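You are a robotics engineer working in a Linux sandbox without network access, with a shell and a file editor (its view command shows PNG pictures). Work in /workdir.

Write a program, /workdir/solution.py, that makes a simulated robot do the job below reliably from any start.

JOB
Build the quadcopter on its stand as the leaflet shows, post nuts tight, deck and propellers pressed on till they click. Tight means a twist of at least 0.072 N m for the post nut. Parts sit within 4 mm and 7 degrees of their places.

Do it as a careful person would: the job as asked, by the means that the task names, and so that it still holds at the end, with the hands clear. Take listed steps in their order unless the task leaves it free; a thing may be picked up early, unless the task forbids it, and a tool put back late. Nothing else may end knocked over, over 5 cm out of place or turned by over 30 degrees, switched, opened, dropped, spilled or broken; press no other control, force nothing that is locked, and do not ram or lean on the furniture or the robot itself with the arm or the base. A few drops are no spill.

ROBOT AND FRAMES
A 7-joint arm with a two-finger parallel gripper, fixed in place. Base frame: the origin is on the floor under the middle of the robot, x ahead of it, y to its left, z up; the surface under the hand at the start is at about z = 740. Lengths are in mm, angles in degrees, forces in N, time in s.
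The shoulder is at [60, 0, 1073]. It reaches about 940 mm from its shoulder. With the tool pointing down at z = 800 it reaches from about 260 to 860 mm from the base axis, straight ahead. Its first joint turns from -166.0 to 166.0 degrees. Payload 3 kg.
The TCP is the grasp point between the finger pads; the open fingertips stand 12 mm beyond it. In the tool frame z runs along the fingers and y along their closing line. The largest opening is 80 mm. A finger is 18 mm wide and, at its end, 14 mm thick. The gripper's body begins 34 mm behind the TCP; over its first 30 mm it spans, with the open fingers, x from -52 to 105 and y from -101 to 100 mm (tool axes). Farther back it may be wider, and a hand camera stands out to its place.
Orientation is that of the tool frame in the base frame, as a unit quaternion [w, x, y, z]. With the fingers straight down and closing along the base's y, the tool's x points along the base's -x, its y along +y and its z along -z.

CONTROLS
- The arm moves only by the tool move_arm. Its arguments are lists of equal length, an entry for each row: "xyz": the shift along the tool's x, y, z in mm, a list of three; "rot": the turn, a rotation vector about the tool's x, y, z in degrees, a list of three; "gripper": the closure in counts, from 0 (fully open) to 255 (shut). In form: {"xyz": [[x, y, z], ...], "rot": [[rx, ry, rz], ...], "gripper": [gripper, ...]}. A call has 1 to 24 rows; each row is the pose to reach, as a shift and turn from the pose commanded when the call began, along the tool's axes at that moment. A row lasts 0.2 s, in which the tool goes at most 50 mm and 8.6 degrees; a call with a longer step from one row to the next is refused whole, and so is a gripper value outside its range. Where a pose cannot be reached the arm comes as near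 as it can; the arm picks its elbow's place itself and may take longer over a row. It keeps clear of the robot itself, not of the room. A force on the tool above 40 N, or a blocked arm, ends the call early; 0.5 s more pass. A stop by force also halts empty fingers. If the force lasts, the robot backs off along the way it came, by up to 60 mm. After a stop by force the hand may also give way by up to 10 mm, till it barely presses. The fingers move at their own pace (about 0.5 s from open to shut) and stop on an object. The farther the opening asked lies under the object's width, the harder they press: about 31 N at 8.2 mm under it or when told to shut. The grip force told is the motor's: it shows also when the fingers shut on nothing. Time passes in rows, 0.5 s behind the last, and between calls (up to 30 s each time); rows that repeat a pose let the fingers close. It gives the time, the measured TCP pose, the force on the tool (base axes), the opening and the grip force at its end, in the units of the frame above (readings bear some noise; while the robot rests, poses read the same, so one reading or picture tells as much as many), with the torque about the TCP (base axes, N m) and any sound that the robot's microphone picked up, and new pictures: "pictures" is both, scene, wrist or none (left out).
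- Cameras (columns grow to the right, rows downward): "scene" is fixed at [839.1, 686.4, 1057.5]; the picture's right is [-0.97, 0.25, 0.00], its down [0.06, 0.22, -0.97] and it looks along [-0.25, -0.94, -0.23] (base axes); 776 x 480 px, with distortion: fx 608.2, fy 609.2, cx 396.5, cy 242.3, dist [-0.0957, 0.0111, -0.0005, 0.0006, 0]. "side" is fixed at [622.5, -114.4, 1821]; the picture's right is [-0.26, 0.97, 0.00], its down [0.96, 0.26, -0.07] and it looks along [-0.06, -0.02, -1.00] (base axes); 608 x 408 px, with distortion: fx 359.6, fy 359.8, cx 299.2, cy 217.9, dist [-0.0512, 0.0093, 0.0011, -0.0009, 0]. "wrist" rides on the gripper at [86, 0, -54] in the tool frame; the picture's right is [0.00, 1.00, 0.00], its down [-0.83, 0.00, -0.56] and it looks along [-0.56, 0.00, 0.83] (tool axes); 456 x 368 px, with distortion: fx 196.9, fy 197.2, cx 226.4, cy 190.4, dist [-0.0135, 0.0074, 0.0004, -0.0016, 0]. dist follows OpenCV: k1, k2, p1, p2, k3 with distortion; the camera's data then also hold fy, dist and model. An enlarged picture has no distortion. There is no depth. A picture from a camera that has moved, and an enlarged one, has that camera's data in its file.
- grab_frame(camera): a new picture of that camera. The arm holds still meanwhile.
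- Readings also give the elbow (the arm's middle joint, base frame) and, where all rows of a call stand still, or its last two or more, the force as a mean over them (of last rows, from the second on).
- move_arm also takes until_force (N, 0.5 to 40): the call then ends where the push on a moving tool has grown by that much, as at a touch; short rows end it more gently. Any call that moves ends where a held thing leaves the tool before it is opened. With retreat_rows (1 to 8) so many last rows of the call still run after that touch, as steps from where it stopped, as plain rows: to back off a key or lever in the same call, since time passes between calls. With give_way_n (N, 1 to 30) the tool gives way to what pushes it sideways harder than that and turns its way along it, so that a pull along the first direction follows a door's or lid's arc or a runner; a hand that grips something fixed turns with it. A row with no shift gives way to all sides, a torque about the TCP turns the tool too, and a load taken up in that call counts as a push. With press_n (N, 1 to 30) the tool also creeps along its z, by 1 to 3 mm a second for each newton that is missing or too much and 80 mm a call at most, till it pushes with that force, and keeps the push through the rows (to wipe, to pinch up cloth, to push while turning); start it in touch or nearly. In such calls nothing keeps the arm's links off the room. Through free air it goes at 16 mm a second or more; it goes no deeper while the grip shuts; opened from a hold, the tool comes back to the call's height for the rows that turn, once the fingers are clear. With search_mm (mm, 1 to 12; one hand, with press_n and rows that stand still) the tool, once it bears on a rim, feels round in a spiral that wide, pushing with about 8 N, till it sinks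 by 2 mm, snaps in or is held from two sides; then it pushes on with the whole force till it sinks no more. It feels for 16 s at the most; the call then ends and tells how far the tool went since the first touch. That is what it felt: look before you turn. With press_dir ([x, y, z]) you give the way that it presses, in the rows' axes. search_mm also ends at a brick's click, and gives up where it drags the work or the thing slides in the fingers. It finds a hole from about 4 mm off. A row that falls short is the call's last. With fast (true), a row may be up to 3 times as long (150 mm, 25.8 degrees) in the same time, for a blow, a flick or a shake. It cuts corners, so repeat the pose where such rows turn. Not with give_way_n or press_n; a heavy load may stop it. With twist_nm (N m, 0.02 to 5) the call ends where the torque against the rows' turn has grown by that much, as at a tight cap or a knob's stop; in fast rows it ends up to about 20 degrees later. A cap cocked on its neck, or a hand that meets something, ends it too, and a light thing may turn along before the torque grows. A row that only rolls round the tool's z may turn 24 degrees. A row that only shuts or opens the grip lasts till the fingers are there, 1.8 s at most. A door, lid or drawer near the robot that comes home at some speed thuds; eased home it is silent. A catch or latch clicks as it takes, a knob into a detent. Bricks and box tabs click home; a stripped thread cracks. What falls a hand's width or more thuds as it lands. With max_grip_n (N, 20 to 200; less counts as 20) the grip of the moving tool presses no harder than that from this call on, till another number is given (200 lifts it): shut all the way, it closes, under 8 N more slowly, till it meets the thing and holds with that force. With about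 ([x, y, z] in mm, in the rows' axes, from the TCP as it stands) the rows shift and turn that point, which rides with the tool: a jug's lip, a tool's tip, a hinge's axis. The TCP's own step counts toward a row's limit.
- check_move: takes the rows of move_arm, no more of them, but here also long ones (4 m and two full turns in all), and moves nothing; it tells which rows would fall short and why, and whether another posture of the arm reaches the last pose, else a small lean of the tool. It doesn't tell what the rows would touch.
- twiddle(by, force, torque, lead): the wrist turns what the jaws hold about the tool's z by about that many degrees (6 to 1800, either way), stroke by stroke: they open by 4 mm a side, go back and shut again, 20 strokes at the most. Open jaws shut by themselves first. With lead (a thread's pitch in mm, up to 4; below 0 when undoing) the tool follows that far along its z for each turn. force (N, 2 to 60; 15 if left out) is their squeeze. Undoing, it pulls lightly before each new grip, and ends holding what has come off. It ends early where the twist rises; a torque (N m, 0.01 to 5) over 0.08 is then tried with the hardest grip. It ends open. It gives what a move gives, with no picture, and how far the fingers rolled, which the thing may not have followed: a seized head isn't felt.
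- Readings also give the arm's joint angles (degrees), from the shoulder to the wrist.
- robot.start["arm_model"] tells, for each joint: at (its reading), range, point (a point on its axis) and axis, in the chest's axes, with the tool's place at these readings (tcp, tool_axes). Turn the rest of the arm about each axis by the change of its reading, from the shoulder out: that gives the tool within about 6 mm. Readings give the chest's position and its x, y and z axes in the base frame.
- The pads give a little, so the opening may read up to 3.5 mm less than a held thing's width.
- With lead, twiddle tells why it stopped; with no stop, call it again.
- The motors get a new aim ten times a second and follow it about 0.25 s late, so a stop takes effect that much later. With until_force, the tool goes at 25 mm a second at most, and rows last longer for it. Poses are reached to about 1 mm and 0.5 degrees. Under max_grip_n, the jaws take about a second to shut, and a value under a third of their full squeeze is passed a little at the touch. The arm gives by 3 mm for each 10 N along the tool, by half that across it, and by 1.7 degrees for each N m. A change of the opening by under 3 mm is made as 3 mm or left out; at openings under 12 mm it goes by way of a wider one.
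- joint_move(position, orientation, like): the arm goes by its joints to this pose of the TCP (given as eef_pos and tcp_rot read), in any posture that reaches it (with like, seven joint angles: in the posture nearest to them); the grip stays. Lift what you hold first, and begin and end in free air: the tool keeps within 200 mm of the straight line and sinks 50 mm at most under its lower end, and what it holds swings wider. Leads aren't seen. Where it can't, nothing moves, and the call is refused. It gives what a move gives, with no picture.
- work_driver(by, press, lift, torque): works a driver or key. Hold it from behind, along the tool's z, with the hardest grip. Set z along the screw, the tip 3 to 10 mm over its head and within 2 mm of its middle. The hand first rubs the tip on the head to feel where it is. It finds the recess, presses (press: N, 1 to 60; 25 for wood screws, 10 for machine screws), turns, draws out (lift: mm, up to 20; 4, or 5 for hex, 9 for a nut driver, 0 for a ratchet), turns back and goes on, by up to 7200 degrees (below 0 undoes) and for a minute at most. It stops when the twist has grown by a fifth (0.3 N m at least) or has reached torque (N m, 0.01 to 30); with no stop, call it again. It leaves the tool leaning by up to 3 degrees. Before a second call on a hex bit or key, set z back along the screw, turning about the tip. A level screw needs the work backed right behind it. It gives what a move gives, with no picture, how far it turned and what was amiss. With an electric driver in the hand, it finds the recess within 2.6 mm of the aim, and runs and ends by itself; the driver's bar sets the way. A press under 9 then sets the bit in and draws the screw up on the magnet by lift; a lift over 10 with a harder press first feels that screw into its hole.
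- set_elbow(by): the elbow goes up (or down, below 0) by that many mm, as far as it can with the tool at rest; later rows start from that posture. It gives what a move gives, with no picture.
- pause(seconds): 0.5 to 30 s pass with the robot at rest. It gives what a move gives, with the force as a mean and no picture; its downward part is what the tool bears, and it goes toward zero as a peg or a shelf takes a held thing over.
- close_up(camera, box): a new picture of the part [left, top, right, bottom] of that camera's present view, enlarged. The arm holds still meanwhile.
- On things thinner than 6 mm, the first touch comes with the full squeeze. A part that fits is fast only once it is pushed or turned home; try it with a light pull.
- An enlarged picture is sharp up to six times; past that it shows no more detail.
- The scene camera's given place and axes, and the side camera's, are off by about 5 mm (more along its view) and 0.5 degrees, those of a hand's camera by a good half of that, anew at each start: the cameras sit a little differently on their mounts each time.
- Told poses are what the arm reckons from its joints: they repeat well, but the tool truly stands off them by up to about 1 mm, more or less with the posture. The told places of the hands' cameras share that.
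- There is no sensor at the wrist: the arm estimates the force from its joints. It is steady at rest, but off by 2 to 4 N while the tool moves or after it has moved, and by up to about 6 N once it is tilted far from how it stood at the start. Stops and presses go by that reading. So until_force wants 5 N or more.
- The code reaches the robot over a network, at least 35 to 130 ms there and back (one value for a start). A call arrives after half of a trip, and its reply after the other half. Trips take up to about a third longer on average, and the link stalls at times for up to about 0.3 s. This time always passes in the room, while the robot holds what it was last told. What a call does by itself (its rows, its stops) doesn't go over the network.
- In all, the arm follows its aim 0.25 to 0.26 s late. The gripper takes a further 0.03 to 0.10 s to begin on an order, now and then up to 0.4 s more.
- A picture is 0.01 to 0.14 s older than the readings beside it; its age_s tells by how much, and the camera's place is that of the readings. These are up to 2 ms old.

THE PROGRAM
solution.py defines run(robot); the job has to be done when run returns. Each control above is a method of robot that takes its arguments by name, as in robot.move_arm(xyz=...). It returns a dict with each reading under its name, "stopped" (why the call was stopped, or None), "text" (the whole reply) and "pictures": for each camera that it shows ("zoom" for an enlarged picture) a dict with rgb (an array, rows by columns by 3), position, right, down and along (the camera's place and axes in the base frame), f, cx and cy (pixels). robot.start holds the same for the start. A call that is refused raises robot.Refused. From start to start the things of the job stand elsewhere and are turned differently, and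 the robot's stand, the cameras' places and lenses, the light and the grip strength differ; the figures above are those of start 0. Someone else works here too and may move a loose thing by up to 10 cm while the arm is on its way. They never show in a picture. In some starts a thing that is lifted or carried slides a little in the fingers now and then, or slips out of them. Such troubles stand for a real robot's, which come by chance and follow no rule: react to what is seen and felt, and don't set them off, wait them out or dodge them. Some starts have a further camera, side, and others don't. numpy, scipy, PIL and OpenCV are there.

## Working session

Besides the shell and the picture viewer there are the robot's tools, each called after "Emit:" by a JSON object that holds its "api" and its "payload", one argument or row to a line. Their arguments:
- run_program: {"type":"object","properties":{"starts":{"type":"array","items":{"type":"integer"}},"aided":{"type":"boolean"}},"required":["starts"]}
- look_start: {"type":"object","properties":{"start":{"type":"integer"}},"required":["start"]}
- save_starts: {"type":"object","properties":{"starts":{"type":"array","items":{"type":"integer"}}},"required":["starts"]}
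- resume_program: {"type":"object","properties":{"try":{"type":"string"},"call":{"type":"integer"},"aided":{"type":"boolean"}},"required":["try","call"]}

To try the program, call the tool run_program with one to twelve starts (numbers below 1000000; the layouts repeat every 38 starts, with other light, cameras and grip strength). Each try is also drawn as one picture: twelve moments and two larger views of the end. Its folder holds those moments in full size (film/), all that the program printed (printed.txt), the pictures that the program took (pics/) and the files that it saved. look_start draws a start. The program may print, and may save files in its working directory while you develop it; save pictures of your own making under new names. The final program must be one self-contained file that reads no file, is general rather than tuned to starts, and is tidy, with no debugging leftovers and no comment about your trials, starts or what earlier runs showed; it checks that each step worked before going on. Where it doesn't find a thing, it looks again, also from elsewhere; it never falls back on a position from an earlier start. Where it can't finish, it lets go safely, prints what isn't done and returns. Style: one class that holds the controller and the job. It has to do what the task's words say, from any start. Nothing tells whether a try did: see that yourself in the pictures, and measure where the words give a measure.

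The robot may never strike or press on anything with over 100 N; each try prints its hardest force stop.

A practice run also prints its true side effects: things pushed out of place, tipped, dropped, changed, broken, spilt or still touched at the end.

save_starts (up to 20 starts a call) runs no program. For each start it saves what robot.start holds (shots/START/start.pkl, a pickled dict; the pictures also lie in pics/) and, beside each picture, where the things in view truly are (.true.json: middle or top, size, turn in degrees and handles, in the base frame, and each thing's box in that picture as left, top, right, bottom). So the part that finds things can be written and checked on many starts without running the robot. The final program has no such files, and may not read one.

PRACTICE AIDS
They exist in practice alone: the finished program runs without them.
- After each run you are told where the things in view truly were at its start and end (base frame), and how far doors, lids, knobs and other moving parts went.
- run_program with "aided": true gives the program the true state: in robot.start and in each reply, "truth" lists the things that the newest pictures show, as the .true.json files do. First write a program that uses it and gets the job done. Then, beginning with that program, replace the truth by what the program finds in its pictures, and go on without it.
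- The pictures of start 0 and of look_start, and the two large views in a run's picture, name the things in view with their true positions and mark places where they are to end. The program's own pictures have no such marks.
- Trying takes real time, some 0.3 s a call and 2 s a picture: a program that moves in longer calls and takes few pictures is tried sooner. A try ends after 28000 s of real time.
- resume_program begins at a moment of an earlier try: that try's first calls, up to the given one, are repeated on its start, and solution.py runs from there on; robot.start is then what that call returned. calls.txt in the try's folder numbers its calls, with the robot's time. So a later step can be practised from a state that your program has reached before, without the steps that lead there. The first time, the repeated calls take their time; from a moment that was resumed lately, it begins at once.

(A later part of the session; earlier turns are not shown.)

```bash
cd /workdir; cat dev/p3.py; cat dev/p5.py
```

```text
    def overview(self):
        """Pictures from above that cover the bench around the stand: enlarged ones, and whole ones."""
        near, wide = [], []
        for x, y in ((90, -310), (90, 0), (90, 310), (-160, 310), (-160, 0), (-160, -310)):
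            self.look_down(apply(self.stand, (x, y, 0)), 390, [(0, 22), (12, 10), (22, 0), (22, -15), (35, -15)])
            near.append(self.shoot(apply(self.stand, [(x + a, y + b, 0) for a in (-170, 170) for b in (-200, 200)])))
            wide.append(self.shoot())
        return near, wide

    def sample(self, view, image, height=0.0):
        """An image's values where a picture shows the map's cells at a height; -1 where it does not show them."""
        local = apply(inv(view["told"] @ self.mount) @ self.stand, GRID + (0, 0, height))
        image = np.where(view["masks"]["fingers"], -1, image).astype(np.float32)
        return cv2.remap(image, project(view, local).astype(np.float32), None, cv2.INTER_NEAREST, borderValue=-1)

    def within(self, region, points):
        """Which points lie in a region of the map."""
        cells = np.round((apply(inv(self.stand), points) - GRID[0, 0])[..., :2] / CELL).astype(int)
        cells = np.clip(cells, 0, np.array(region.shape) - 1)
        return region[cells[..., 0], cells[..., 1]]

    def outline(self, view, things):
        """Where a picture shows some things."""
        image = np.zeros(view["smooth"].shape[:2], np.uint8)
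        for thing in things:
            local = inv(view["told"] @ self.mount) @ thing["pose"]
            for points, _ in self.models[thing["kind"]]["solids"]:
                points = apply(local, points)
                if points[:, 2].min() > 5:
                    cv2.fillConvexPoly(image, cv2.convexHull(project(view, points).astype(np.int32)), 1)
        return image > 0

    def chart(self, views):
        """Map the table and its mats, and find the leaflet: the outline that hides the table from every side."""
        samples = {colour: np.array([self.sample(view, self.mask(view, colour)) for view in views])
                   for colour in ("mat", "green", "table")}
        seen = {colour: values.max(0) for colour, values in samples.items()}
        mat = np.sum(samples["mat"] > 0.5, axis=0) > np.sum(samples["mat"] >= 0, axis=0) / 2
        green = span_of(seen["green"] > 0.5)
        table = span_of((seen["table"] > 0.5) | green)
        self.regions = {"table": table, "green": green, "mat": span_of(mat & grown(table, -2), 3000)}
        bare = np.max(list(seen.values()), axis=0)
        covered = np.where(table & (bare >= 0), 1 - 2 * bare, 0).astype(np.float32)
        tries = []
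        for yaw in np.arange(-40, 40, 1.5):
            kernel = np.zeros((141, 141), np.float32)
            for out, sign in ((-6, 1), (6, -1)):
                half = 210 + out
                rim = apply(pose(yaw=yaw), [(-90, -half, 0), (out, -half, 0), (out, half, 0), (-90, half, 0)])
                cv2.polylines(kernel, [np.round(rim[:, 1::-1] / CELL + 70).astype(np.int32)], False, sign, 2)
            score = cv2.filter2D(covered, -1, kernel / np.abs(kernel).sum(), borderType=cv2.BORDER_CONSTANT)
            tries.append((score.max(), *GRID.reshape(-1, 3)[score.argmax()], yaw))
        score, *place = max(tries)
        if score < 0.35:
            raise Setback("the leaflet is not to be seen")
        place = self.fit(self.models["leaflet"], self.stand @ pose(*place), views, (5, 5, 0, 0, 0, 1), (6, 4, 3))[0]
        self.leaflet = {"kind": "leaflet", "pose": place}

    def cloud(self, thing):
        return apply(thing["pose"], self.models[thing["kind"]]["cloud"])

    def take_stock(self, near, wide, kinds):
        """Find the loose parts of some kinds anew: the likeliest ones that do not lie in one another."""
        self.loose = [thing for thing in self.loose if thing["kind"] not in kinds]
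        bench, found = grown(self.regions["table"], 4), []
        for kind, view in itertools.product(kinds, near):
            for score, place in self.spot(kind, view, lambda points: self.within(bench, points),
                                          COUNTS.get(kind, 1) + 1, [self.leaflet] + self.built):
                if score > 0.35:
                    place, shown = self.fit(self.models[kind], place, [view], (3, 3, 5, 2, 2, 4), (3, 2, 1.5, 1))
                    found.append({"kind": kind, "pose": place, "score": score * shown ** 2, "eye": view["told"][:3, 3]})
        for thing in sorted(found, key=lambda thing: -thing["score"]):
            alike = [other for other in self.loose + self.built if other["kind"] in guises(thing["kind"])]
            if thing["score"] > 0.2 and len(alike) < COUNTS.get(thing["kind"], 1):
                taken = cKDTree(np.vstack([np.zeros((1, 3))] + [self.cloud(other) for other in self.loose])[:, :2])
                if np.mean(taken.query(self.cloud(thing)[:, :2])[0] < 3) < 0.3:
                    T, model = thing["pose"], self.models[thing["kind"]]
                    ray = T[:3, 3] - thing.pop("eye")
                    guesses = [pose(*ray * (self.table + height - T[2, 3]) / ray[2]) @ T for height in (0, 10)]
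                    thing["pose"] = self.best_fit(model, guesses, near + wide, (2, 2, 2, 2, 2, 2), (3, 2, 1.5))[0]
                    self.loose.append(thing)

    def carve(self, views):
        """Map what else stands on the bench: the space in front of which no picture shows bare table or mat."""
        inner = grown(self.regions["table"], -6)
        on_mat = grown(self.regions["mat"], -1)
        lands = {"mat": grown(self.regions["mat"], 2), "green": grown(self.regions["green"], 2),
                 "table": ~on_mat & ~grown(self.regions["green"], -1)}
        known = self.loose + self.built + [self.leaflet, {"kind": "stand", "pose": self.stand}]
        images = []
        for view in views:
            pixels = np.indices(view["smooth"].shape[1::-1]).T
            places = self.ground(view, pixels.reshape(-1, 2), self.table).reshape(*pixels.shape[:2], 3)
            bare = sum(self.mask(view, colour) * self.within(land, places) for colour, land in lands.items()) > 0.7
            bare = grown(grown(bare, 2), -2) if view["f"] > 1.2 * self.wide["f"] else bare
            bare |= grown(self.outline(view, known), 3)
            block = grown(self.mask(view, "table") > 0.4, 1) & self.within(on_mat, places)
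            images.append([np.where(self.within(inner, places), free, -1) for free in (bare, bare | block)])
        points, below = [], inner
        for height in (9, 15, 23, 32, 45, 57, 70):
            seen = np.array([self.sample(view, pair[height > 10], height) for view, pair in zip(views, images)])
            sure = np.sum(seen == 0, axis=0) >= (1 if height < 10 else 2)
            below = inner & (seen.max(0) < 1) & (sure | below & (height > 10))
            below = binary_opening(below, np.ones((9, 9) if height > 32 else (2, 2)))
            kept = ~grown(below, -1) | (np.indices(inner.shape).sum(0) % 3 == 0)
            points.append(GRID[below & kept] + (0, 0, height))
        rear = GRID[self.regions["table"]][:, 0].min()
        wall = np.mgrid[rear:rear + 1, -660:660:20, 0:700:20].reshape(3, -1).T
        self.scenery = np.vstack([apply(self.stand, np.vstack(points + [wall])), self.cloud(self.leaflet)])

    # ------------------------------------------------------------ the job

    def survey(self, kinds):
        """Look over the bench again for the loose parts of some kinds."""
        near, wide = self.overview()
        self.take_stock(near, wide, kinds)
        self.carve(near + wide)

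    def get_ready(self):
        """Find the stand, calibrate the camera on it, and map the bench with its parts."""
        for _ in range(3):
            try:
                first = self.find_stand()
                near, wide = self.overview()
                self.calibrate(first + near)
                self.chart(near + wide)
                self.take_stock(near, wide, [kind for kind in SHAPES if kind != "nut"])
                return self.carve(near + wide)
            except Setback as why:
                self.report(why)
        raise Setback("the bench could not be mapped")

    def twiddle(self, by, **options):
        """Turn the nut between the fingers. Returns how far they rolled, and whether the twist was reached."""
        reply = self.command("twiddle", by=by, lead=PITCH * np.sign(by), **options)
        self.opening = self.width
        return abs(reply.get("fingers rolled", 0.0)), "torque" in str(reply["stopped"])

    def tighten(self):
        """Run the held nut down its post until it is tight, and let it go. One that binds is taken off again."""
        held, self.held, turned = self.held, None, 0.0
        for twist in TWISTS:
            rolled, tight = self.twiddle(1800, torque=twist)
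            turned += rolled
            if tight and turned > RUN_DOWN:
                self.held = held
                return self.let_go(2)
        for _ in range(3):
            self.twiddle(-1800)
            if abs(self.width - held["width"]) < 3:
                self.held, self.opening = held, 0
                raise Setback("the nut did not run down its post")
        raise Stuck("a nut neither goes down its post nor comes off")

    def press_on(self, thing, force):
        """Press the middle of a seated part with the shut fingertips."""
        face = thing["pose"] @ pose(z=PRESS_FACE[family(thing["kind"])])
        cloud, turn = self.nearby(face[:3, 3]), yaw_of(self.tool) - yaw_of(face)
        for lean, yaw in itertools.product((0, 12, -12), sorted(QUARTERS, key=lambda yaw: abs(wrap(yaw - turn)))):
            tool = pose(*face[:3, 3], yaw_of(face) + yaw, lean) @ DOWN @ pose(9 * np.sign(lean), 0, -12)
            if self.ease(raised(tool, 3), 0, cloud) > 1:
                self.travel(raised(tool, 35))
                self.jaws(0)
                self.settle(raised(tool, 5))
                self.descend(raised(tool, -3), 6.0, 1.0)
                self.push(force, 10)
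                self.glide(raised(self.tool, HOVER), 15.0)
                self.jaws(40)
                return
        raise Setback(f"the fingers have no room over the {thing['kind']}")

    def press_home(self):
        """Press the held part on until it clicks: the deck in the grip, else with the fingertips after letting go."""
        if self.held["kind"] == "deck" and not self.clicked:
            self.push(25, 10)
        thing = self.let_go(2)
        self.loose.append(thing)
        for force in (25, 30, 30):
            if not self.clicked:
                self.press_on(thing, force)
        if not self.clicked:
            raise Setback(f"the {thing['kind']} does not click")
        self.forget(thing)
        return thing

    def recover(self):
        """Lift the hand clear, put down what it still holds, and open it."""
        self.glide(raised(self.tool, max(0.0, self.table + 110 - self.tool[2, 3])), 15.0)
        if self.held:
            self.set_down()
        self.jaws(80)

    def report(self, why):
        print("Trying again:", why)

    def install(self, kind, seats, fasten=None):
        """Fit a part of a kind in one of some seats, check it, and try again after setbacks. Returns the part."""
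        for attempt in range(8):
            try:
                if attempt:
                    self.recover()
                if attempt in (3, 6):
                    self.survey(list(SHAPES))
                self.make_way({"kind": kind, "pose": seats[0][0]["pose"] @ seats[0][1]})
                base, offset = self.fetch(kind, seats)
                self.insert(base, offset)
                thing = fasten() if fasten else self.let_go(2)
            except Setback as why:
                self.report(why)
                continue
            seated = self.inspect(thing, base["pose"] @ offset)
            if seated or fasten:
                if not seated:
                    thing["pose"] = base["pose"] @ offset
                    print(f"The {kind} is fastened, but the pictures do not confirm its place.")
                self.built.append(thing)
                return thing
            self.report(f"the {kind} does not sit right")
            self.loose.append(thing)
        raise Setback(f"the {kind} could not be fitted")

    def build(self):
        """The leaflet's steps."""
        stand = {"kind": "stand", "pose": self.stand}
        plate = self.install("plate", [(stand, pose(z=19.3))])
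        arms = {yaw: self.install(kind, [(plate, pose(yaw=yaw) @ pose(58.15, 0, 3.2))])
                for kind, yaw in (("red arm", 45), ("red arm", 315), ("black arm", 135), ("black arm", 225))}
        self.install("power board", [(plate, pose(z=7.6, yaw=yaw)) for yaw in QUARTERS])
        for post in QUARTERS:
            seats = [(plate, pose(yaw=post) @ pose(20, 20, 10.9, yaw)) for yaw in range(0, 360, 45)]
            self.install("nut", seats, self.tighten)
        self.install("camera", [(plate, pose(48, 0, 3.1))])
        self.install("autopilot", [(plate, pose(z=26.8))])
        deck = self.install("deck", [(plate, pose(z=34.7, yaw=yaw)) for yaw in ENDS], self.press_home)
        self.install("battery", [(deck, pose(z=3.8, yaw=yaw)) for yaw in ENDS])
        for corner, colour in ((45, "white"), (225, "white"), (135, "orange"), (315, "orange")):
            seats = [(arms[corner], pose(54.9, 0, 23.3, yaw)) for yaw in ENDS]
            self.install(colour + " propeller", seats, self.press_home)

    def retire(self):
        """End with empty, open fingers high over the bench. A part that finds no free place is set down below."""
        for _ in range(3):
            try:
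                self.recover()
                self.glide(raised(self.tool, max(0.0, self.table + 220 - self.tool[2, 3])))
                return
            except Setback as why:
                self.report(why)
        if self.held:
            with contextlib.suppress(Setback):
                self.descend(raised(self.tool, self.table + 12 - self.tool[2, 3]))
                self.let_go()

    def work(self):
        """Do the job as far as it goes, and tell what is left."""
        try:
            self.get_ready()
            self.build()
        except Exception as why:  # Whatever ends the job early, the hand still has to get clear.
            print("Giving up:", why)
        self.retire()
        left = {kind: COUNTS.get(kind, 1) - sum(thing["kind"] == kind for thing in self.built) for kind in SHAPES}
        left = [f"{count} x {kind}" for kind, count in left.items() if count and kind != "lying nut"]
        print("Not fitted: " + ", ".join(left) if left else "The quadcopter is built.")


def run(robot):
    QuadcopterBuilder(robot).work()
```

```bash
cd /workdir; sed -n 1,250p dev/p4.py
```

```text
    # ------------------------------------------------------------ measuring parts

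    def corners(self, thing):
        return apply(thing["pose"], self.models[thing["kind"]]["corners"])

    def middle(self, thing):
        return apply(thing["pose"], self.models[thing["kind"]]["middle"])

    def apart(self, thing, other):
        return norm(self.middle(thing) - self.middle(other))

    def neighbours(self, thing):
        """The known things that may hide some of a thing."""
        return [other for other in self.loose + self.built if other is not thing and self.apart(thing, other) < 130]

    def forget(self, thing):
        self.loose = [other for other in self.loose if other is not thing]

    def sight(self, thing):
        """Look down on a loose part; if it has been moved, find it by its colours. Returns a picture of it."""
        expected, model = self.middle(thing), self.models[thing["kind"]]
        others = [other for other in self.loose if other is not thing]
        for aims, away in ((AIMS, 0), (AIMS[2:], 90)):
            self.look_down(expected, 220, aims, away)
            view = self.shoot(self.corners(thing), 14)
            place, shown = self.fit(model, thing["pose"], [view], (4, 4, 1, 1, 1, 4), (4, 3, 2, 1.4, 1, 0.7))
            if shown > 0.75:
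                thing["pose"] = place
                return view
            view = self.shoot(expected, 150)
            found = [{"kind": kind, "pose": T, "score": score} for kind in guises(thing["kind"])
                     for score, T in self.spot(kind, view, lambda p: norm(p - expected, axis=1) < 170, 3,
                                               others + self.built + [self.leaflet]) if score > 0.35]
            found = [item for item in found if all(self.apart(item, other) > 14 for other in others)]
            if shown > 0.55:
                found.append({"kind": thing["kind"], "pose": place, "score": shown})
            if found:
                thing.update(max(found, key=lambda item: item["score"] - norm(self.middle(item) - expected) / 900))
                if norm(self.middle(thing) - expected) > 40:
                    self.look_down(self.middle(thing), 220, aims)
                return self.shoot(self.corners(thing), 14)
        self.forget(thing)
        raise Setback(f"the {thing['kind']} is not where it was")

    def locate(self, thing):
        """Look at a loose part from two sides, and measure it and the blocks around it."""
        views = [self.sight(thing)]
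        self.look_down(self.middle(thing), 190, AIMS[2:], away=70)
        views.append(self.shoot(self.corners(thing), 14))
        if not self.measure(thing, views):
            self.forget(thing)
            raise Setback(f"the {thing['kind']} does not look as it should")
        self.map_blocks(thing, views)

    def measure(self, thing, views):
        """Fit a loose part to pictures: it may lie flat, on a block, or aslant. Tells whether they show it."""
        centre = self.middle(thing)
        places = [(kind, place) for kind in guises(thing["kind"])
                  for _, place in self.spot(kind, views[0], lambda p: norm(p - centre, axis=1) < 70, 1)]
        guesses = [(thing["kind"], thing["pose"])] + [(kind, T @ lie) for lie in LIES for kind, T in places]
        blockers, best = [other for other in self.built if self.apart(thing, other) < 130], (0.0, None, None)
        for kind, guess in guesses:
            T, shown = self.fit(self.models[kind], guess, views, (4, 4, 6, 6, 6, 5), (4, 3, 2, 1.4, 1, 0.7, 0.5),
                                blockers)
            best = max(best, (shown, kind, T), key=lambda item: item[0])
            if shown > 0.88:
                break
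        shown, kind, T = best
        if shown < 0.55:
            return False
        model = self.models[kind]
        if kind == "lying nut":
            T = T @ pose(z=7) @ pose(roll=-np.degrees(np.arctan2(T[2, 1], T[2, 2]))) @ pose(z=-7)
        if slant_of(T[:3, 2]) < 4:
            level = pose(*T[:3, 3], yaw_of(T))
            level, fine = self.fit(model, level, views, (1, 1, 1, 0, 0, 1), (1.5, 1, 0.7, 0.5), blockers)
            T = level if fine > shown - 0.06 else T
        sunk = self.table - 0.6 - apply(T, model["corners"])[:, 2].min()
        if sunk > 0:
            T = self.fit(model, raised(T, sunk), views, (2, 2, 0, 0, 0, 1), (2.5, 1.5, 1), blockers)[0]
        thing.update(kind=kind, pose=T)
        return True

    def map_blocks(self, thing, views):
        """Add to the scenery the wooden blocks that close pictures show on the mat around a part."""
        cells = np.mgrid[-90:90:2, -90:90:2, 0:1].T[0] + (*self.middle(thing)[:2], self.table + 10)
        alike = [other for other in self.loose + self.built
                 if {"brass", "orange"} & set(self.patterns[other["kind"]]["groups"])]
        alike.append({"kind": "stand", "pose": self.stand})
        wood = self.within(grown(self.regions["mat"], -3), cells)
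        for view in views:
            image = (self.mask(view, "table") > 0.5) & ~grown(self.outline(view, alike), 4)
            pixels = project(view, apply(inv(view["told"] @ self.mount), cells)).astype(np.float32)
            wood &= cv2.remap(image.astype(np.uint8), pixels, None, cv2.INTER_NEAREST) > 0
        wood = binary_opening(wood, np.ones((3, 3)))
        self.scenery = np.vstack([self.scenery, cells[wood & ~grown(wood, -2)] - (0, 0, 1)])

    def check_held(self):
        """Measure where the part sits in the fingers, as it may slide or turn. Tells whether it was found there."""
        held, model = self.held, self.models[self.held["kind"]]
        view = {**self.shoot(apply(self.tool @ held["pose"], model["corners"]), 8), "held": []}
        blockers = self.neighbours({**held, "pose": self.tool @ held["pose"]})
        mix = (held["pose"][:3, :3] ** 2).T
        slack = lambda *sizes: np.sqrt(np.r_[mix @ np.square(sizes[:3]), mix @ np.square(sizes[3:])])
        T, shown = self.fit(model, view["tool"] @ held["pose"], [view], slack(1, 1, 0.3, 0.5, 0.7, 1.5),
                            (1.5, 1, 0.7, 0.5, 0.35), blockers)
        slides = [pose(x, 0, z + 6, 0, turn) @ pose(z=-6) @ held["pose"]
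                  for x, z, turn in itertools.product((0, -3, 3), (0, 3.5), (0, -6, 6, -14, 14, -26, 26))]
        twists = [pose(z=6, roll=roll) @ pose(z=-6) @ held["pose"] @ pose(yaw=yaw)
                  for roll, yaw in itertools.product((0, -3.5, 3.5), (0, -6, 6, -13, 13, -21, 21, -30, 30))]
        for enough, guesses, sizes in ((0.75, slides, (3, 1, 3, 0.5, 8, 1.5)), (0.66, twists, (2, 1, 2, 3, 4, 4))):
            if shown < enough:
                other = self.best_fit(model, [view["tool"] @ guess for guess in guesses], [view], slack(*sizes),
                                      (3, 2, 1.4, 1, 0.7, 0.5, 0.35), blockers)
                T, shown = other if other[1] > shown + 0.12 else (T, shown)
        if shown > 0.45:
            held["pose"] = inv(view["tool"]) @ T
        return shown > 0.45

    # ------------------------------------------------------------ taking and setting down

    def ease(self, tool, opening, cloud):
        """The room that the hand has on its way down to a pose; -1 if it cannot get there."""
        tips = apply(tool, [(x, y * (opening / 2 + 14), 12) for x in (-9, 9) for y in (-1, 1)])
        if tips[:, 2].min() < self.table - 0.8 or self.room(tool, opening, cloud[:400]) < 0:
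            return -1.0
        room = min(self.room(tool, opening, cloud), self.room(tool, opening, cloud, fingers=False) - 3)
        for height in np.linspace(0, HOVER, 3 + int(slant_of(tool[:3, 2]) / 4))[1:]:
            if room > 0:
                room = min(room, self.room(raised(tool, height), opening, cloud))
        joints = self.posture(tool) if room > 0 else None
        for height, spare in ((HOVER, 1.0), (110, 0.4), (170, 0.4)):
            joints = None if joints is None else self.posture(raised(tool, height), joints, spare)
        return -1.0 if joints is None else room

    def nearby(self, point, but=None):
        """The obstacles around a point, the nearest first."""
        cloud = self.obstacles(but)
        away = norm(cloud[:, :2] - point[:2], axis=1)
        return cloud[np.argsort(away)[:np.sum(away < 300)]]

    def has_balked(self, tool):
        """Whether the fingertips have been at about such a pose before, to no avail."""
        tip = apply(tool, TIP)
        return any(norm(apply(T, TIP) - tip) < 5 and abs(T[:3, 1] @ tool[:3, 1]) > 0.97 for T in self.balked)

    def choose_grip(self, thing, ways, fits=lambda grip, width: True):
        """The first of some grips that has good room around a part, else the one with most: (grip, width, opening)."""
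        cloud, own, best = self.nearby(self.middle(thing), thing), self.cloud(thing), (0.7, None)
        over = cKDTree(own[:, :2]).query(cloud[:, :2], distance_upper_bound=2.0)[1]
        if np.any(cloud[over < len(own), 2] > own[:, 2].max() + 4):
            return None
        for grip, width in ways:
            tool = thing["pose"] @ grip
            if self.has_balked(tool):
                continue
            for opening in (min(80, width + 10), width + 5):
                room = min(self.ease(tool, opening, cloud), 2.5)
                score = room + (opening - width - 5) / 5
                if (room > 0.7 and score > best[0] and self.room(tool, opening, own) > 0.3
                        and self.room(tool, opening, own, fingers=False) > 2 and fits(grip, width)):
                    best = score, (grip, width, opening)
            if best[0] > 3.4:
                break
        return best[1]

    def descend(self, goal, force=8.0, stride=3.0):
        """Go down to a pose until a touch; one high up is tried again. Returns how far above it the tool has stayed."""
        left = np.inf
        for _ in range(4):
            stopped = self.glide(goal, stride, until_force=force)["stopped"]
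            before, left = left, self.tool[2, 3] - goal[2, 3]
            if left < (1.5 if stopped else 0.4) or before - left < 0.7:
                break
        return left

    def grasp(self, thing, grip, width, opening):
        """Take a part and lift it."""
        model = self.models[thing["kind"]]
        self.travel(raised(thing["pose"] @ grip, HOVER))
        self.jaws(opening)
        T, shown = self.fit(model, thing["pose"], [self.shoot(self.corners(thing), 8)], (2, 2, 0.15, 0, 0, 2),
                            (2.5, 1.7, 1.1, 0.7, 0.5), self.neighbours(thing))
        if shown < 0.5:
            raise Setback(f"the {thing['kind']} has moved")
        thing["pose"] = T
        self.settle(raised(T @ grip, max(8.0, self.corners(thing)[:, 2].max() + 14 - (T @ grip)[2, 3])))
        if self.descend(T @ grip) > 1.5:
            self.balked.append(T @ grip)
            raise Setback(f"the fingers met something beside the {thing['kind']}")
        self.jaws(0)
        if not -4 < self.width - width < 2.5:
            self.jaws(opening)
            raise Setback(f"the fingers did not get the {thing['kind']}")
        # The jaws centre and square the part; only the error along their faces remains.
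        error = step_of(inv(self.tool) @ T @ grip) * (1, 0, 1, 0, 1, 0)
        self.held = {"kind": thing["kind"], "width": self.width, "pose": nudge(error) @ inv(grip)}
        self.forget(thing)
        if T[2, 3] > self.table + 3:
            under = self.cloud(thing)
            under[:, 2] = self.table + 10
            self.scenery = np.vstack([self.scenery, under[norm(under[:, :2] - self.middle(thing)[:2], axis=1) < 28]])
        self.check_held()
        self.glide(raised(self.tool, HOVER), 15.0)

    def let_go(self, gap=3.5):
        """Open the fingers and lift them off the part. Returns it as a thing."""
        thing = {"kind": self.held["kind"], "pose": self.tool @ self.held["pose"]}
        opening, self.held = min(80.0, max(self.held["width"] + 1 + 2 * gap, self.width)), None
        self.jaws(opening)
        with contextlib.suppress(Setback):
            self.glide(raised(self.tool, HOVER), 15.0)
        return thing

    def free_spots(self):
        """Places on the mat within easy reach, the roomiest first."""
        cloud = self.obstacles()
        spots = apply(self.stand, GRID[::4, ::4][grown(self.regions["mat"], -6)[::4, ::4]])
        room = cKDTree(cloud[:, :2]).query(spots[:, :2])[0]
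        reach = norm(spots[:, :2] - self.shoulder[:2], axis=1)
        way = norm(spots - self.tool[:3, 3], axis=1)
        score = np.minimum(room, 90) - np.maximum(np.abs(reach - 530) - 170, 0) / 2 - 0.04 * way
        chosen = []
        for spot in spots[np.argsort(-score)]:
            if len(chosen) < 150 and all(norm(spot - other) > 20 for other in chosen):
                chosen.append(spot)
        return chosen

    def lowered(self, place, lean=None):
        """The tool's pose that sets the held part down on a place. With lean, the part comes down a little aslant."""
        inside = self.held["pose"]
        tool = place @ inv(inside)
        if lean is not None:
            tool = pose(yaw=yaw_of(tool), pitch=lean) @ DOWN
            tool[:3, 3] = place[:3, 3] - apply(tool, inside[:3, 3])
        low = min(apply(tool @ inside, self.models[self.held["kind"]]["corners"])[:, 2].min(),
                  apply(tool, [(-9, 0, 12), (9, 0, 12)])[:, 2].min() - 0.5)
        return raised(tool, self.table - low)

    def parking(self, wanted, leans):
        """A free place for the held part, best one where it can be taken as wanted, and the first lean that serves."""
        kind, spots, found = self.held["kind"], self.free_spots(), []
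        tree = cKDTree(self.obstacles()[:, :2])
        for lean, gap, spot, turn in itertools.product(leans, (16, 6), spots, sorted(range(-180, 180, 20), key=abs)):
            if len(found) > 200 or found and lean != found[0][1]:
                break
            place = pose(*spot, yaw_of(self.tool @ self.held["pose"]) + turn) @ pose(*-self.models[kind]["middle"][:2])
            thing = {"kind": kind, "pose": place}
            cloud = self.cloud(thing)
```

```bash
cd /workdir; sed -n 250,483p dev/p4.py; cat dev/replay.py dev/plan.py dev/devrun.py dev/stub.py dev/ed.py
```

```text
            cloud = self.cloud(thing)
            if (tree.query(cloud[:, :2], distance_upper_bound=gap)[0].min() > gap
                    and self.within(self.regions["mat"], cloud).all()
                    and self.ease(self.lowered(place, lean), self.held["width"] + 9, self.nearby(spot)) > 3):
                found.append((thing, lean))
                if wanted(thing):
                    return thing, lean
        if not found:
            raise Setback(f"there is no free place for the {kind}")
        return found[0]

    def set_down(self, wanted=lambda thing: True, leans=()):
        """Put the held part on a free place of the mat; on another one if something is in the way. Returns it."""
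        up = self.held["pose"][:3, 2]
        leans = leans or (None, np.clip(np.degrees(np.arctan2(up[0], -up[2])), -20, 35), 0)
        for _ in range(3):
            thing, lean = self.parking(wanted, leans)
            self.travel(raised(self.lowered(thing["pose"], lean), HOVER))
            sure = self.check_held()
            if self.descend(raised(self.lowered(thing["pose"], lean), -0.3), 6.0, 2.0) < 4 or not sure:
                break
            self.scenery = np.vstack([self.scenery, self.cloud(thing)])
        self.let_go()
        self.loose.append(thing)
        return thing

    def any_grip(self, thing):
        """A grip that serves to shift a part."""
        T, ways = thing["pose"], SHIFTS[family(thing["kind"])]
        level = inv(T) @ pose(*T[:3, 3], yaw_of(T))
        return self.choose_grip(thing, ways + [(level @ grip, width) for grip, width in ways if slant_of(T[:3, 2]) > 1])

    def slides(self, thing, cloud):
        """Shifts along the mat that take a part away from some points; the best ones first."""
        centre, own = self.middle(thing), self.cloud(thing)
        beside = cKDTree(cloud[cloud[:, 2] > self.table + 2])
        low = own[own[:, 2] < self.table + 9]
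        gap = lambda way: beside.query((low if len(low) else own) + way)[0].min()
        lengths = (22,) if thing["kind"] == "lying nut" else (22, 40, 60, 90)
        ways = [apply(pose(yaw=heading), (length, 0, 0)) for length in lengths for heading in range(0, 360, 15)]
        ways = [way for way in ways if min(gap(way * k) for k in np.linspace(0.15, 1, 12)) > min(gap(0), 4) - 0.5
                and self.within(grown(self.regions["table"], -8), centre + way)]
        ways.sort(key=lambda way: norm(way) / 3 - min(gap(way), 30))
        freeing = (way for way in ways if self.any_grip({**thing, "pose": pose(*way) @ thing["pose"]}))
        return list(itertools.islice(freeing, 6)) or ways[:12]

    def any_drag(self, thing):
        """A way to slide a part out of a place that is too tight to grip it, as (tool pose, shift); or None."""
        centre, own = self.middle(thing), self.cloud(thing)
        cloud = self.nearby(centre, thing)
        turns = (90, 270, 0, 180, 45, 135, 225, 315)
        for room, lean, way, turn in itertools.product((3, 0.7), (0, 15, 30), self.slides(thing, cloud), turns):
            tool = pose(*centre, np.degrees(np.arctan2(way[1], way[0])) + turn, lean) @ DOWN @ pose(z=-12)
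            while self.room(tool, 0, own) < 1.5:
                tool = raised(tool, 0.5)
            path = (pose(*way * k) @ raised(tool, -2) for k in np.linspace(0, 1, 5))
            if not self.has_balked(tool) and all(self.ease(T, 0, cloud) > room for T in path):
                return tool, way
        return None

    def drag(self, thing, tool, way):
        """Slide a part along under the shut fingertips."""
        self.balked.append(tool)
        self.travel(raised(tool, HOVER))
        self.jaws(0)
        if self.descend(raised(tool, -2.5), 6.0, 2.0) > 6:
            raise Setback(f"the fingers met something over the {thing['kind']}")
        step = np.r_[way @ tool[:3, :3], 0, 0, 0]
        shares = np.r_[np.zeros(5), np.linspace(0.1, 1, 14), 1, 1]
        self.rows([step * share for share in shares], press_n=7, press_dir=(-tool[2, :3]).tolist())
        self.glide(raised(self.tool, 8), 2.0)
        self.glide(raised(self.tool, HOVER), 15.0)
        self.jaws(80)
        thing["pose"] = pose(*way) @ thing["pose"]

    def shift(self, thing, wanted):
        """Bring a measured part nearer to a place where it can be taken as wanted. Returns it."""
        if way := self.any_grip(thing):
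            self.grasp(thing, *way)
            return self.set_down(wanted)
        if way := self.any_drag(thing):
            self.drag(thing, *way)
            return thing
        raise Setback(f"the fingers have no room at the {thing['kind']}")

    def make_way(self, coming):
        """Move the loose parts that the fingers could not get at once another part is in its seat."""
        def free(thing, alone=False):
            loose, built = self.loose, self.built
            self.loose, self.built = [] if alone else loose, built + [coming]
            way = self.any_grip(thing)
            self.loose, self.built = loose, built
            return way is not None

        def hemmed_in(thing):
            return not free(thing) and (self.any_grip(thing) or not free(thing, alone=True) and self.any_drag(thing))

        for thing in list(self.loose):
            stays = thing["kind"] in COUNTS or thing["kind"] != coming["kind"]
            if stays and self.apart(thing, coming) < 220 and hemmed_in(thing):
                self.locate(thing)
                if hemmed_in(thing):
                    self.shift(thing, free)

    def fetch(self, kind, seats):
        """Get a part of a kind into the fingers so that it can go to one of some seats. Returns that seat."""
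        reached = {}

        def fits(grip, width):
            if id(grip) not in reached:
                reached[id(grip)] = self.seat_for(kind, grip, width, seats)
            return reached[id(grip)] is not None

        def plan(thing):
            if thing["kind"] == "lying nut":
                return self.choose_grip(thing, GRIPS["lying nut"])
            return self.choose_grip(thing, GRIPS[family(kind)], fits)

        def effort(thing):
            return thing["kind"] != kind, 0 if plan(thing) else 1 if self.any_grip(thing) else 2

        if not any(thing["kind"] in guises(kind) for thing in self.loose):
            self.survey(guises(kind))
        things = [thing for thing in self.loose if thing["kind"] in guises(kind)]
        if not things:
            raise Setback(f"no {kind} is to be seen")
        thing = min(things, key=effort)
        for _ in range(8):
            self.locate(thing)
            way = plan(thing)
            if way is None:
                thing = self.shift(thing, plan)
                continue
            self.grasp(thing, *way)
            if thing["kind"] == kind:
                return reached[id(way[0])]
            self.held.update(kind="nut", pose=self.held["pose"] @ NUT_ON_SIDE)
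            thing = self.set_down(plan, leans=(-28, -22))
        raise Setback(f"the {kind} could not be taken")

    # ------------------------------------------------------------ fitting parts

    def clearance(self, kind, tool, width):
        """How far above a pose the fingers have room to let a part go; None if they have none."""
        cloud = self.nearby(tool[:3, 3])
        for room, height in itertools.product((1.2, 0.3), np.arange(0, DROP.get(family(kind), 0) + 0.1, 0.5)):
            if self.ease(raised(tool, height), width + 5, cloud) > room:
                return height
        return None

    def seat_for(self, kind, grip, width, seats):
        """The seat, as (base, offset), that the hand reaches best with a grip; None if it reaches none."""
        choices = []
        for base, offset in seats:
            tool = base["pose"] @ offset @ grip
            joints = self.posture(tool)
            if joints is not None and self.clearance(kind, tool, width) is not None:
                choices.append((abs(joints[6] - self.arm["range"][6].mean()), base, offset))
        return min(choices, key=lambda item: item[0])[1:] if choices else None

    def remeasure(self, base, views):
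        """Fit a part of the build to pictures anew. Tells whether they show it."""
        kind = base["kind"]
        if kind == "plate" and sum(thing["kind"] == "nut" for thing in self.built) == 4:
            kind = "stack"
        blockers = [thing for thing in self.built if thing is not base and (kind, thing["kind"]) != ("stack", "nut")]
        T, shown = self.fit(self.models[kind], base["pose"], views, (1, 1, 0.4, 0.1, 0.1, 1),
                            (2, 1.4, 1, 0.7, 0.5, 0.35), blockers)
        if shown > 0.45:
            base["pose"] = T
        return shown > 0.45

    def line_up(self, base, offset):
        """Bring the held part just over the height at which it enters its seat. Returns the tool's pose when seated."""
        kind = self.held["kind"]
        entry = ENTRY[family(kind)]
        goal = lambda: base["pose"] @ offset @ inv(self.held["pose"])
        scene = np.vstack([apply(base["pose"] @ offset, self.models[kind]["corners"]), self.corners(base)])
        # A propeller's blade hides the motor from straight above, so the first look is from beside it.
        self.travel(raised(goal(), entry + 45) @ pose(y=28 if family(kind) == "propeller" else 0))
        for look in range(4):
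            sure = look > 1 or self.check_held()
            seen = self.remeasure(base, [self.shoot(scene, 4)])
            if not look and not (sure and seen):
                raise Setback(f"the {base['kind'] if sure else kind} does not look as it should")
            miss = step_of(inv(self.tool) @ raised(goal(), entry + 3))
            if norm(miss[:2]) < 0.45 and abs(miss[2]) < 1.5 and norm(miss[3:]) < 0.6:
                break
            blocked = self.clearance(kind, raised(goal(), 1.0), self.held["width"] - 2) is None
            if blocked or kind == "nut" and not self.runs_true():
                raise Setback(f"the {kind} has slid in the fingers")
            self.glide(raised(goal(), entry + 3), 12.0)
        return goal()

    def runs_true(self):
        """Whether the held nut sits on the axis about which the wrist turns."""
        return norm(self.held["pose"][:2, 3]) < 2.2 and slant_of(self.held["pose"][:3, 2]) < 4

    def push(self, force, count, **options):
        """Press straight down with a force for some rows, and ease off again."""
        self.rows([np.zeros(6)] * count, press_n=force, press_dir=(-self.tool[2, :3]).tolist(), **options)
        self.glide(raised(self.tool, 0.3 * max(self.force[2] - 4, 0)))

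    def insert(self, base, offset):
        """Lower the held part into its seat. If it stays on the rim, line it up again and feel for the way in."""
        kind = self.held["kind"]
        for attempt in range(3):
            goal = self.line_up(base, offset)
            drop = self.clearance(kind, goal, self.held["width"])
            drop = DROP.get(family(kind), 0) if drop is None else drop
            short = goal[2, 3] + drop + SHORT.get(family(kind), 2.5)
            self.clicked = False
            self.descend(raised(goal, drop or -1.0), 7.0, 1.5)
            if attempt and self.tool[2, 3] > short and not drop:
                self.push(8, 3, search_mm=2.5)
            if self.tool[2, 3] < short or self.clicked:
                return
            self.glide(raised(self.tool, ENTRY[family(kind)] + 10), 15.0)
        raise Setback(f"the {kind} does not go into its seat")

    def inspect(self, thing, seat):
        """Measure a part that has been let go at its seat, from two sides. Tells whether it sits there."""
        model = self.models[thing["kind"]]
        views = [self.shoot(apply(seat, model["corners"]), 8)]
        with contextlib.suppress(Setback):
            self.look_down(seat[:3, 3], 170, AIMS[1:], away=70)
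            views.append(self.shoot(apply(seat, model["corners"]), 8))
        round_part = family(thing["kind"]) in ("nut", "propeller")
        guesses = [np.eye(4), pose(z=4)] + [pose(yaw=yaw) for yaw in (-5, 5, -11, 11, -18, 18) if round_part]
        fits = [self.fit(model, seat @ guess, views, (2, 2, 2, 2, 2, 2), (2.5, 1.7, 1.1, 0.7, 0.5), self.built)
                for guess in guesses]
        thing["pose"], shown = max(fits, key=lambda item: item[1] + 0.04 * (item is fits[0]))
        off = step_of(inv(seat) @ thing["pose"])
        return shown > 0.55 and norm(off[:2]) < 3 and abs(off[2]) < 3 and norm(off[3:5 if round_part else 6]) < 3.5
"""offline replay of get_ready on a try's saved pictures"""
from off import *
np.set_printoptions(precision=2,suppress=True,linewidth=200)
class Replay(QuadcopterBuilder):
    def shoot(s,*a,**k):
        v=nth(s,s.run,s.i,s.width); v['reading']=v['tool']; s.tool=v['tool']; s.i+=1
        v['held']=[{**s.held,'pose':s.tool@s.held['pose']}] if s.held else []
        return v
    def travel(s,*a): pass
    def swing(s,*a): pass
    def glide(s,*a,**k): pass
    def look_down(s,*a,**k): pass
def ready(run):
    import os
    n=int(run.split('start')[1]); b=Replay(Fake(n)); b.run=run; b.i=0; f=f'/workdir/runs/{run}/state_ready.pkl'
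    if os.path.exists(f): b.__dict__.update(pickle.load(open(f,'rb'))); return b
    b.get_ready(); print('pictures used',b.i,'loose',len(b.loose))
    pickle.dump({k:getattr(b,k) for k in ('stand','table','scenery','regions','leaflet','loose','built','held','mount','gains','opening','eye')},open(f,'wb'))
    return b
def rel(b,T):
    T=inv(b.stand)@T; return f'{T[:3,3]} yaw {yaw_of(T):.1f} tilt {slant_of(T[:3,2]):.1f}'
"""offline dry run of the planner"""
from off import *
import time
class Sim(QuadcopterBuilder):
    def locate(s,t): pass
    def survey(s,k): pass
    def check_held(s): return True
    def travel(s,g):
        s.real_travel(g)
    def real_travel(s,g): QuadcopterBuilder.travel(s,g)
    def swing(s,j): s.joints=j; s.tool=s.forward(j)[0]
    def glide(s,g,*a,**k):
        s.tool=g; j=s.posture(g,s.joints); s.joints=s.joints if j is None else j; return {'stopped':None}
    def descend(s,g,*a,**k): s.glide(g); return 0
    def jaws(s,o): s.opening=o; s.width=o
    def grasp(s,t,g,w,o):
        s.travel(raised(t['pose']@g,HOVER))
        s.out.append(f"{t['kind'][:3]}{'' if slant_of(g[:3,2])<1 else '/%.0f'%slant_of(g[:3,2])}{'' if o-w>6 else 'n'}")
        s.held={'kind':t['kind'],'width':w,'pose':inv(g)}; s.width=w; s.loose=[o for o in s.loose if o is not t]; s.glide(raised(t['pose']@g,HOVER))
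        if t['pose'][2,3]>s.table+3:
            u=s.cloud(t); u[:,2]=s.table+10; s.scenery=np.vstack([s.scenery,u[norm(u[:,:2]-s.middle(t)[:2],axis=1)<28]])
    def insert(s,base,off):
        s.travel(raised(base['pose']@off@inv(s.held['pose']),55)); s.glide(base['pose']@off@inv(s.held['pose']))
    def tighten(s,*a): return s.let_go(2)
    def push(s,*a,**k): pass
    def press_on(s,t,f): super().press_on(t,f); s.clicked=True; s.out.append('P%.0f'%slant_of(s.tool[:3,2]))
    def press_home(s): s.clicked=False; return super().press_home()
    def rows(s,*a,**k): pass
    def settle(s,g): s.glide(g)
    def drag(s,t,*a):
        p=s.middle(t); super().drag(t,*a); s.out.append(f"DRAG{t['kind'][:3]}{norm(s.middle(t)-p):.0f}")
    def inspect(s,*a): s.out.append('|'); return True
    def report(s,why): raise why
    def set_down(s,*a,**k):
        t=super().set_down(*a,**k); s.out.append('v'); return t
def dry(b):
    b.__class__=Sim; b.out=[]; b.clicked=False; b.balked=[]; b.built=[]; b.held=None; b.glide(b.viewpoint(b.stand[:3,3],300,0,20,0))
    try: b.build()
    except Setback as e: b.out.append('FAIL '+str(e))
    return ' '.join(b.out).replace(' |','|')
if __name__=='__main__':
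    for n in sys.argv[1:]:
        t=time.time(); b=restore(n if '_' in n else f'014_start{n}','ready'); print(n,dry(b),f'{time.time()-t:.0f}s',flush=True)
import sys,time,pickle,traceback
sys.path.insert(0,'/workdir/dev')
from quad import *
import quad
np.set_printoptions(precision=2,suppress=True,linewidth=200)
KEYS="mean force,joints allow a turn about the tool's z of,stopped,text,clock,eef_pos,tcp_rot,wrist_force,torque,gripper_width,grasp_force,joint angles,elbow,chest position,chest axes,pictures,truth,arm_model,stops so far,strokes".split(",")
class Dev(QuadcopterBuilder):
    """logs fits and calls"""
    def __init__(s,robot):
        s.logf=open('log.txt','a'); s.n=0; s.pics=0; s.clock=0; s.last=None; s.t0=time.process_time()
        super().__init__(robot); s.n=0; s.truth=None
        class R:
            Refused=robot.Refused
            def __getattr__(_,name):
                def call(**k):
                    try: r=getattr(robot,name)(**k)
                    except robot.Refused as e:
                        s.log('REFUSED',name,e,'from',s.joints,s.tool[:3,3],'to',{a:np.round(b,2).tolist() for a,b in k.items()} if name=='joint_move' else ''); raise
                    if name=='close_up': s.shot=r
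                    if r.get('truth') is not None: s.truth=r['truth']
                    return r
                return call
        s.robot=R()
    def log(s,*a):
        print(f'[{s.n} t{s.clock:.0f}]',*a,file=s.logf,flush=True)
    def note(s,r):
        s.n+=1; s.clock=r.get('clock',0); s.reply=r
        if r.get('stopped') and 'as much as was asked' not in r['stopped']: s.log('   STOP:',r['stopped'][:100],'F',np.array(r['wrist_force']),'w',r['gripper_width'],'at',s.rel(pose(*r['eef_pos'])) if s.stand is not None else '')
        for key in r:
            if key not in KEYS and not key.startswith('stopped in'): s.log('   key:',key,r[key])
        return super().note(r)
    def shoot(s,*a,**k):
        b=s.tool; s.n+=1; s.view=super().shoot(*a,**k); d=step_of(inv(b)@s.tool)
        return s.view
    def rel(s,T): 
        T=inv(s.stand)@T; return f'{T[:3,3]} yaw {yaw_of(T):.1f} tilt {slant_of(T[:3,2]):.1f}'
    def fit(s,model,T,views,*a,**k):
        r=super().fit(model,T,views,*a,**k); s.last=(model,r,views,a[2] if len(a)>2 else k.get('blockers',()))
        s.fits=getattr(s,'fits',[])+[s.last]; return r
    def snap(s,tag,T=None):
        c=[f for f in getattr(s,'fits',[]) if T is None or np.allclose(f[1][0],T,atol=1e-6)] or [s.last]
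        model,(T,sh),views,bl=c[-1]; s.fits=[]; ims=[]
        for v in views[-2:]:
            im=np.clip(v['smooth'],0,255).astype(np.uint8)
            idx=s.visible(model,T,v,bl)
            for p in project(v,apply(inv(v['told']@s.mount)@T,model['points'][idx])): cv2.circle(im,(int(round(p[0])),int(round(p[1]))),0,(0,255,0),-1)
            ims.append(im)
        s.pics+=1; cv2.imwrite(f'o{s.pics:03d}_{tag.replace(" ","_")}.jpg',np.hstack(ims)[:,:,::-1],[1,92]); return f'shown {sh:.2f} o{s.pics:03d}'
    def locate(s,t):
        s.fits=[]; before=s.middle(t)
        try: super().locate(t)
        finally:
            n=len(s.fits); s.log('locate',t['kind'],s.rel(t['pose']),f'moved {norm(s.middle(t)-before):.1f} fits {n}',s.snap('loc_'+t['kind'],t['pose']) if s.last else '')
    def true_off(s,t):
        m=s.middle(t); c=[x for x in s.truth or [] if x['name'].split()[-1]==t['kind'].split()[-1].replace('autopilot','board')]
        if not c: return ''
        x=min(c,key=lambda x:norm(x['centre']-m))
        return f"TRUE {np.round((x['centre']-m)@s.tool[:3,:3],1)} tilt {x['tilt']}" if norm(x['centre']-m)<40 else ''
    def check_held(s,*a,**k):
        s.fits=[]; b=s.held['pose']
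        try: return super().check_held(*a,**k)
        finally:
            n=len(s.fits)
            if n: s.keep('held',s.view,kind=s.held['kind'],before=b,after=s.held['pose'])
            if s.held: s.log('  held',s.held['kind'],'w',s.width,'d',step_of(s.held['pose']@inv(b))[3:],'dp',s.held['pose'][:3,3]-b[:3,3],'fits',n,s.snap('held',s.tool@s.held['pose']) if n else '',s.true_off({**s.held,'pose':s.tool@s.held['pose']}))
    def remeasure(s,base,views):
        b=base['pose']
        try: return super().remeasure(base,views)
        finally: s.log('  base',base['kind'],step_of(inv(b)@base['pose']),s.snap('base'))
    def grasp(s,t,g,w,o):
        s.log('grasp',t['kind'],'grip',g[:3,3],f'yaw {yaw_of(g):.0f} lean {slant_of(g[:3,2]):.0f} w {w} o {o}')
        super().grasp(t,g,w,o)
    def descend(s,goal,*a,**k):
        r=super().descend(goal,*a,**k); s.log('  descend left',round(r,2),'err',step_of(inv(goal)@s.tool),'F',s.force); return r
    def set_down(s,*a,**k):
        t=super().set_down(*a,**k); s.log('set down',t['kind'],s.rel(t['pose'])); return t
    def inspect(s,t,seat):
        r=super().inspect(t,seat); s.log('inspect',t['kind'],r,step_of(inv(seat)@t['pose']),s.snap('insp',t['pose']),s.true_off(t)); return r
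    def state(s): return {k:getattr(s,k) for k in ('stand','table','scenery','regions','leaflet','loose','built','held','mount','gains','opening','eye')}
    def save(s,tag):
        s.log('SAVE',tag,f'cpu {time.process_time()-s.t0:.0f}'); pickle.dump(s.state(),open(f'state_{tag}.pkl','wb'))
def _keep(s,tag,v,**k):
    import pickle
    d=dict(tag=tag,n=s.n,rgb=s.shot['pictures']['zoom']['rgb'],told=v['told'],f=v['f'],centre=v['centre'],tool=v['tool'],width=v['width'],mount=s.mount,gains=s.gains,truth=s.truth,**k)
    with open('held.pkl','ab') as f: pickle.dump(d,f)
Dev.keep=_keep
_fp=Dev.fit_pads
def fit_pads(s,v,g):
    s.fits=[]; r=_fp(s,v,g); s.log('pads',r,round(max(f[1][1] for f in s.fits),2),'mount',step_of(s.mount),'table',round(s.stand[2,3],2)); return r
Dev.fit_pads=fit_pads
def left(s,base,off): return step_of(inv(base['pose']@off)@s.tool@s.held['pose']) if s.held else ''
def wrapm(name,before=None,after=None):
    f=getattr(Dev,name)
    def g(s,*a,**k):
        if before: before(s,*a,**k)
        r=f(s,*a,**k)
        if after: after(s,r,*a,**k)
        return r
    setattr(Dev,name,g)
Dev.report=lambda s,why: (s.log('SETBACK',why),print('setback:',str(why)[:70]),s.save(f'back{s.n}'))
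wrapm('install',lambda s,kind,*a: s.log('== INSTALL',kind),lambda s,*a: s.save(str(len(s.built))))
wrapm('drag',lambda s,t,tool,way: s.log('DRAG',t['kind'],s.rel(t['pose']),'tool',s.rel(tool)),lambda s,r,t,*a: s.log('  dragged to',s.rel(t['pose'])))
def ins(s,base,off): s.seat=(base,off)
wrapm('insert',ins,lambda s,r,b,o: s.log('  inserted',left(s,b,o)))
wrapm('push',lambda s,f,c,**k: s.log('  push',f,k,'from',left(s,*s.seat)),lambda s,r,*a,**k: s.log('  pushed',left(s,*s.seat),s.force,'clicked',s.clicked))
wrapm('press_on',lambda s,t,f: s.log('  press_on',f),lambda s,r,t,f: s.log('  press_on done',s.clicked))
wrapm('survey',lambda s,k: s.log('SURVEY',k),lambda s,r,k: s.log('  surveyed',len(s.loose)))
wrapm('get_ready',None,lambda s,r: (s.save('ready'),s.log(len(s.loose),'things')))
_tw=Dev.twiddle
STRIP=()
def twiddle(s,by,**k):
    r=_tw(s,by,**k); s.log('  twiddle',by,k,r,'z',round(s.tool[2,3],1),'F',s.force)
    import os
    if r[1] and int(os.getcwd().split('start')[-1]) in STRIP and sum(t['kind']=='nut' for t in s.built)==3:
        for tq in (0.11,0.15,0.2,0.27,0.35): s.log('  STRIP',tq,_tw(s,90,torque=tq),s.reply['stopped'])
    return r
Dev.twiddle=twiddle
def whole(robot,state=None):
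    b=Dev(robot)
    try: b.work()
    except Exception as e: b.log(traceback.format_exc()); print(repr(e),len(b.built))
    b.log('END',len(b.built),s_(b)); b.save('end')
def s_(b): return b.reply.get('stops so far')
import sys; sys.path.insert(0,'/workdir/dev')
from devrun import *
def run(robot): whole(robot)
def sub(f,a,b):
    f='/workdir/dev/'+f; s=open(f).read(); assert s.count(a)==1,(f,a,s.count(a)); open(f,'w').write(s.replace(a,b))
def method(f,name,new):
    import re
    f='/workdir/dev/'+f; s=open(f).read(); a=s.index(f'    def {name}(')
    m=re.search(r'\n\n(    def |    @|    # ---|\Z)',s[a:]); b=a+m.start()+1 if m else len(s)
    open(f,'w').write(s[:a]+new.strip('\n')+'\n'+s[b:] if new else s[:a]+s[b+1:])
```

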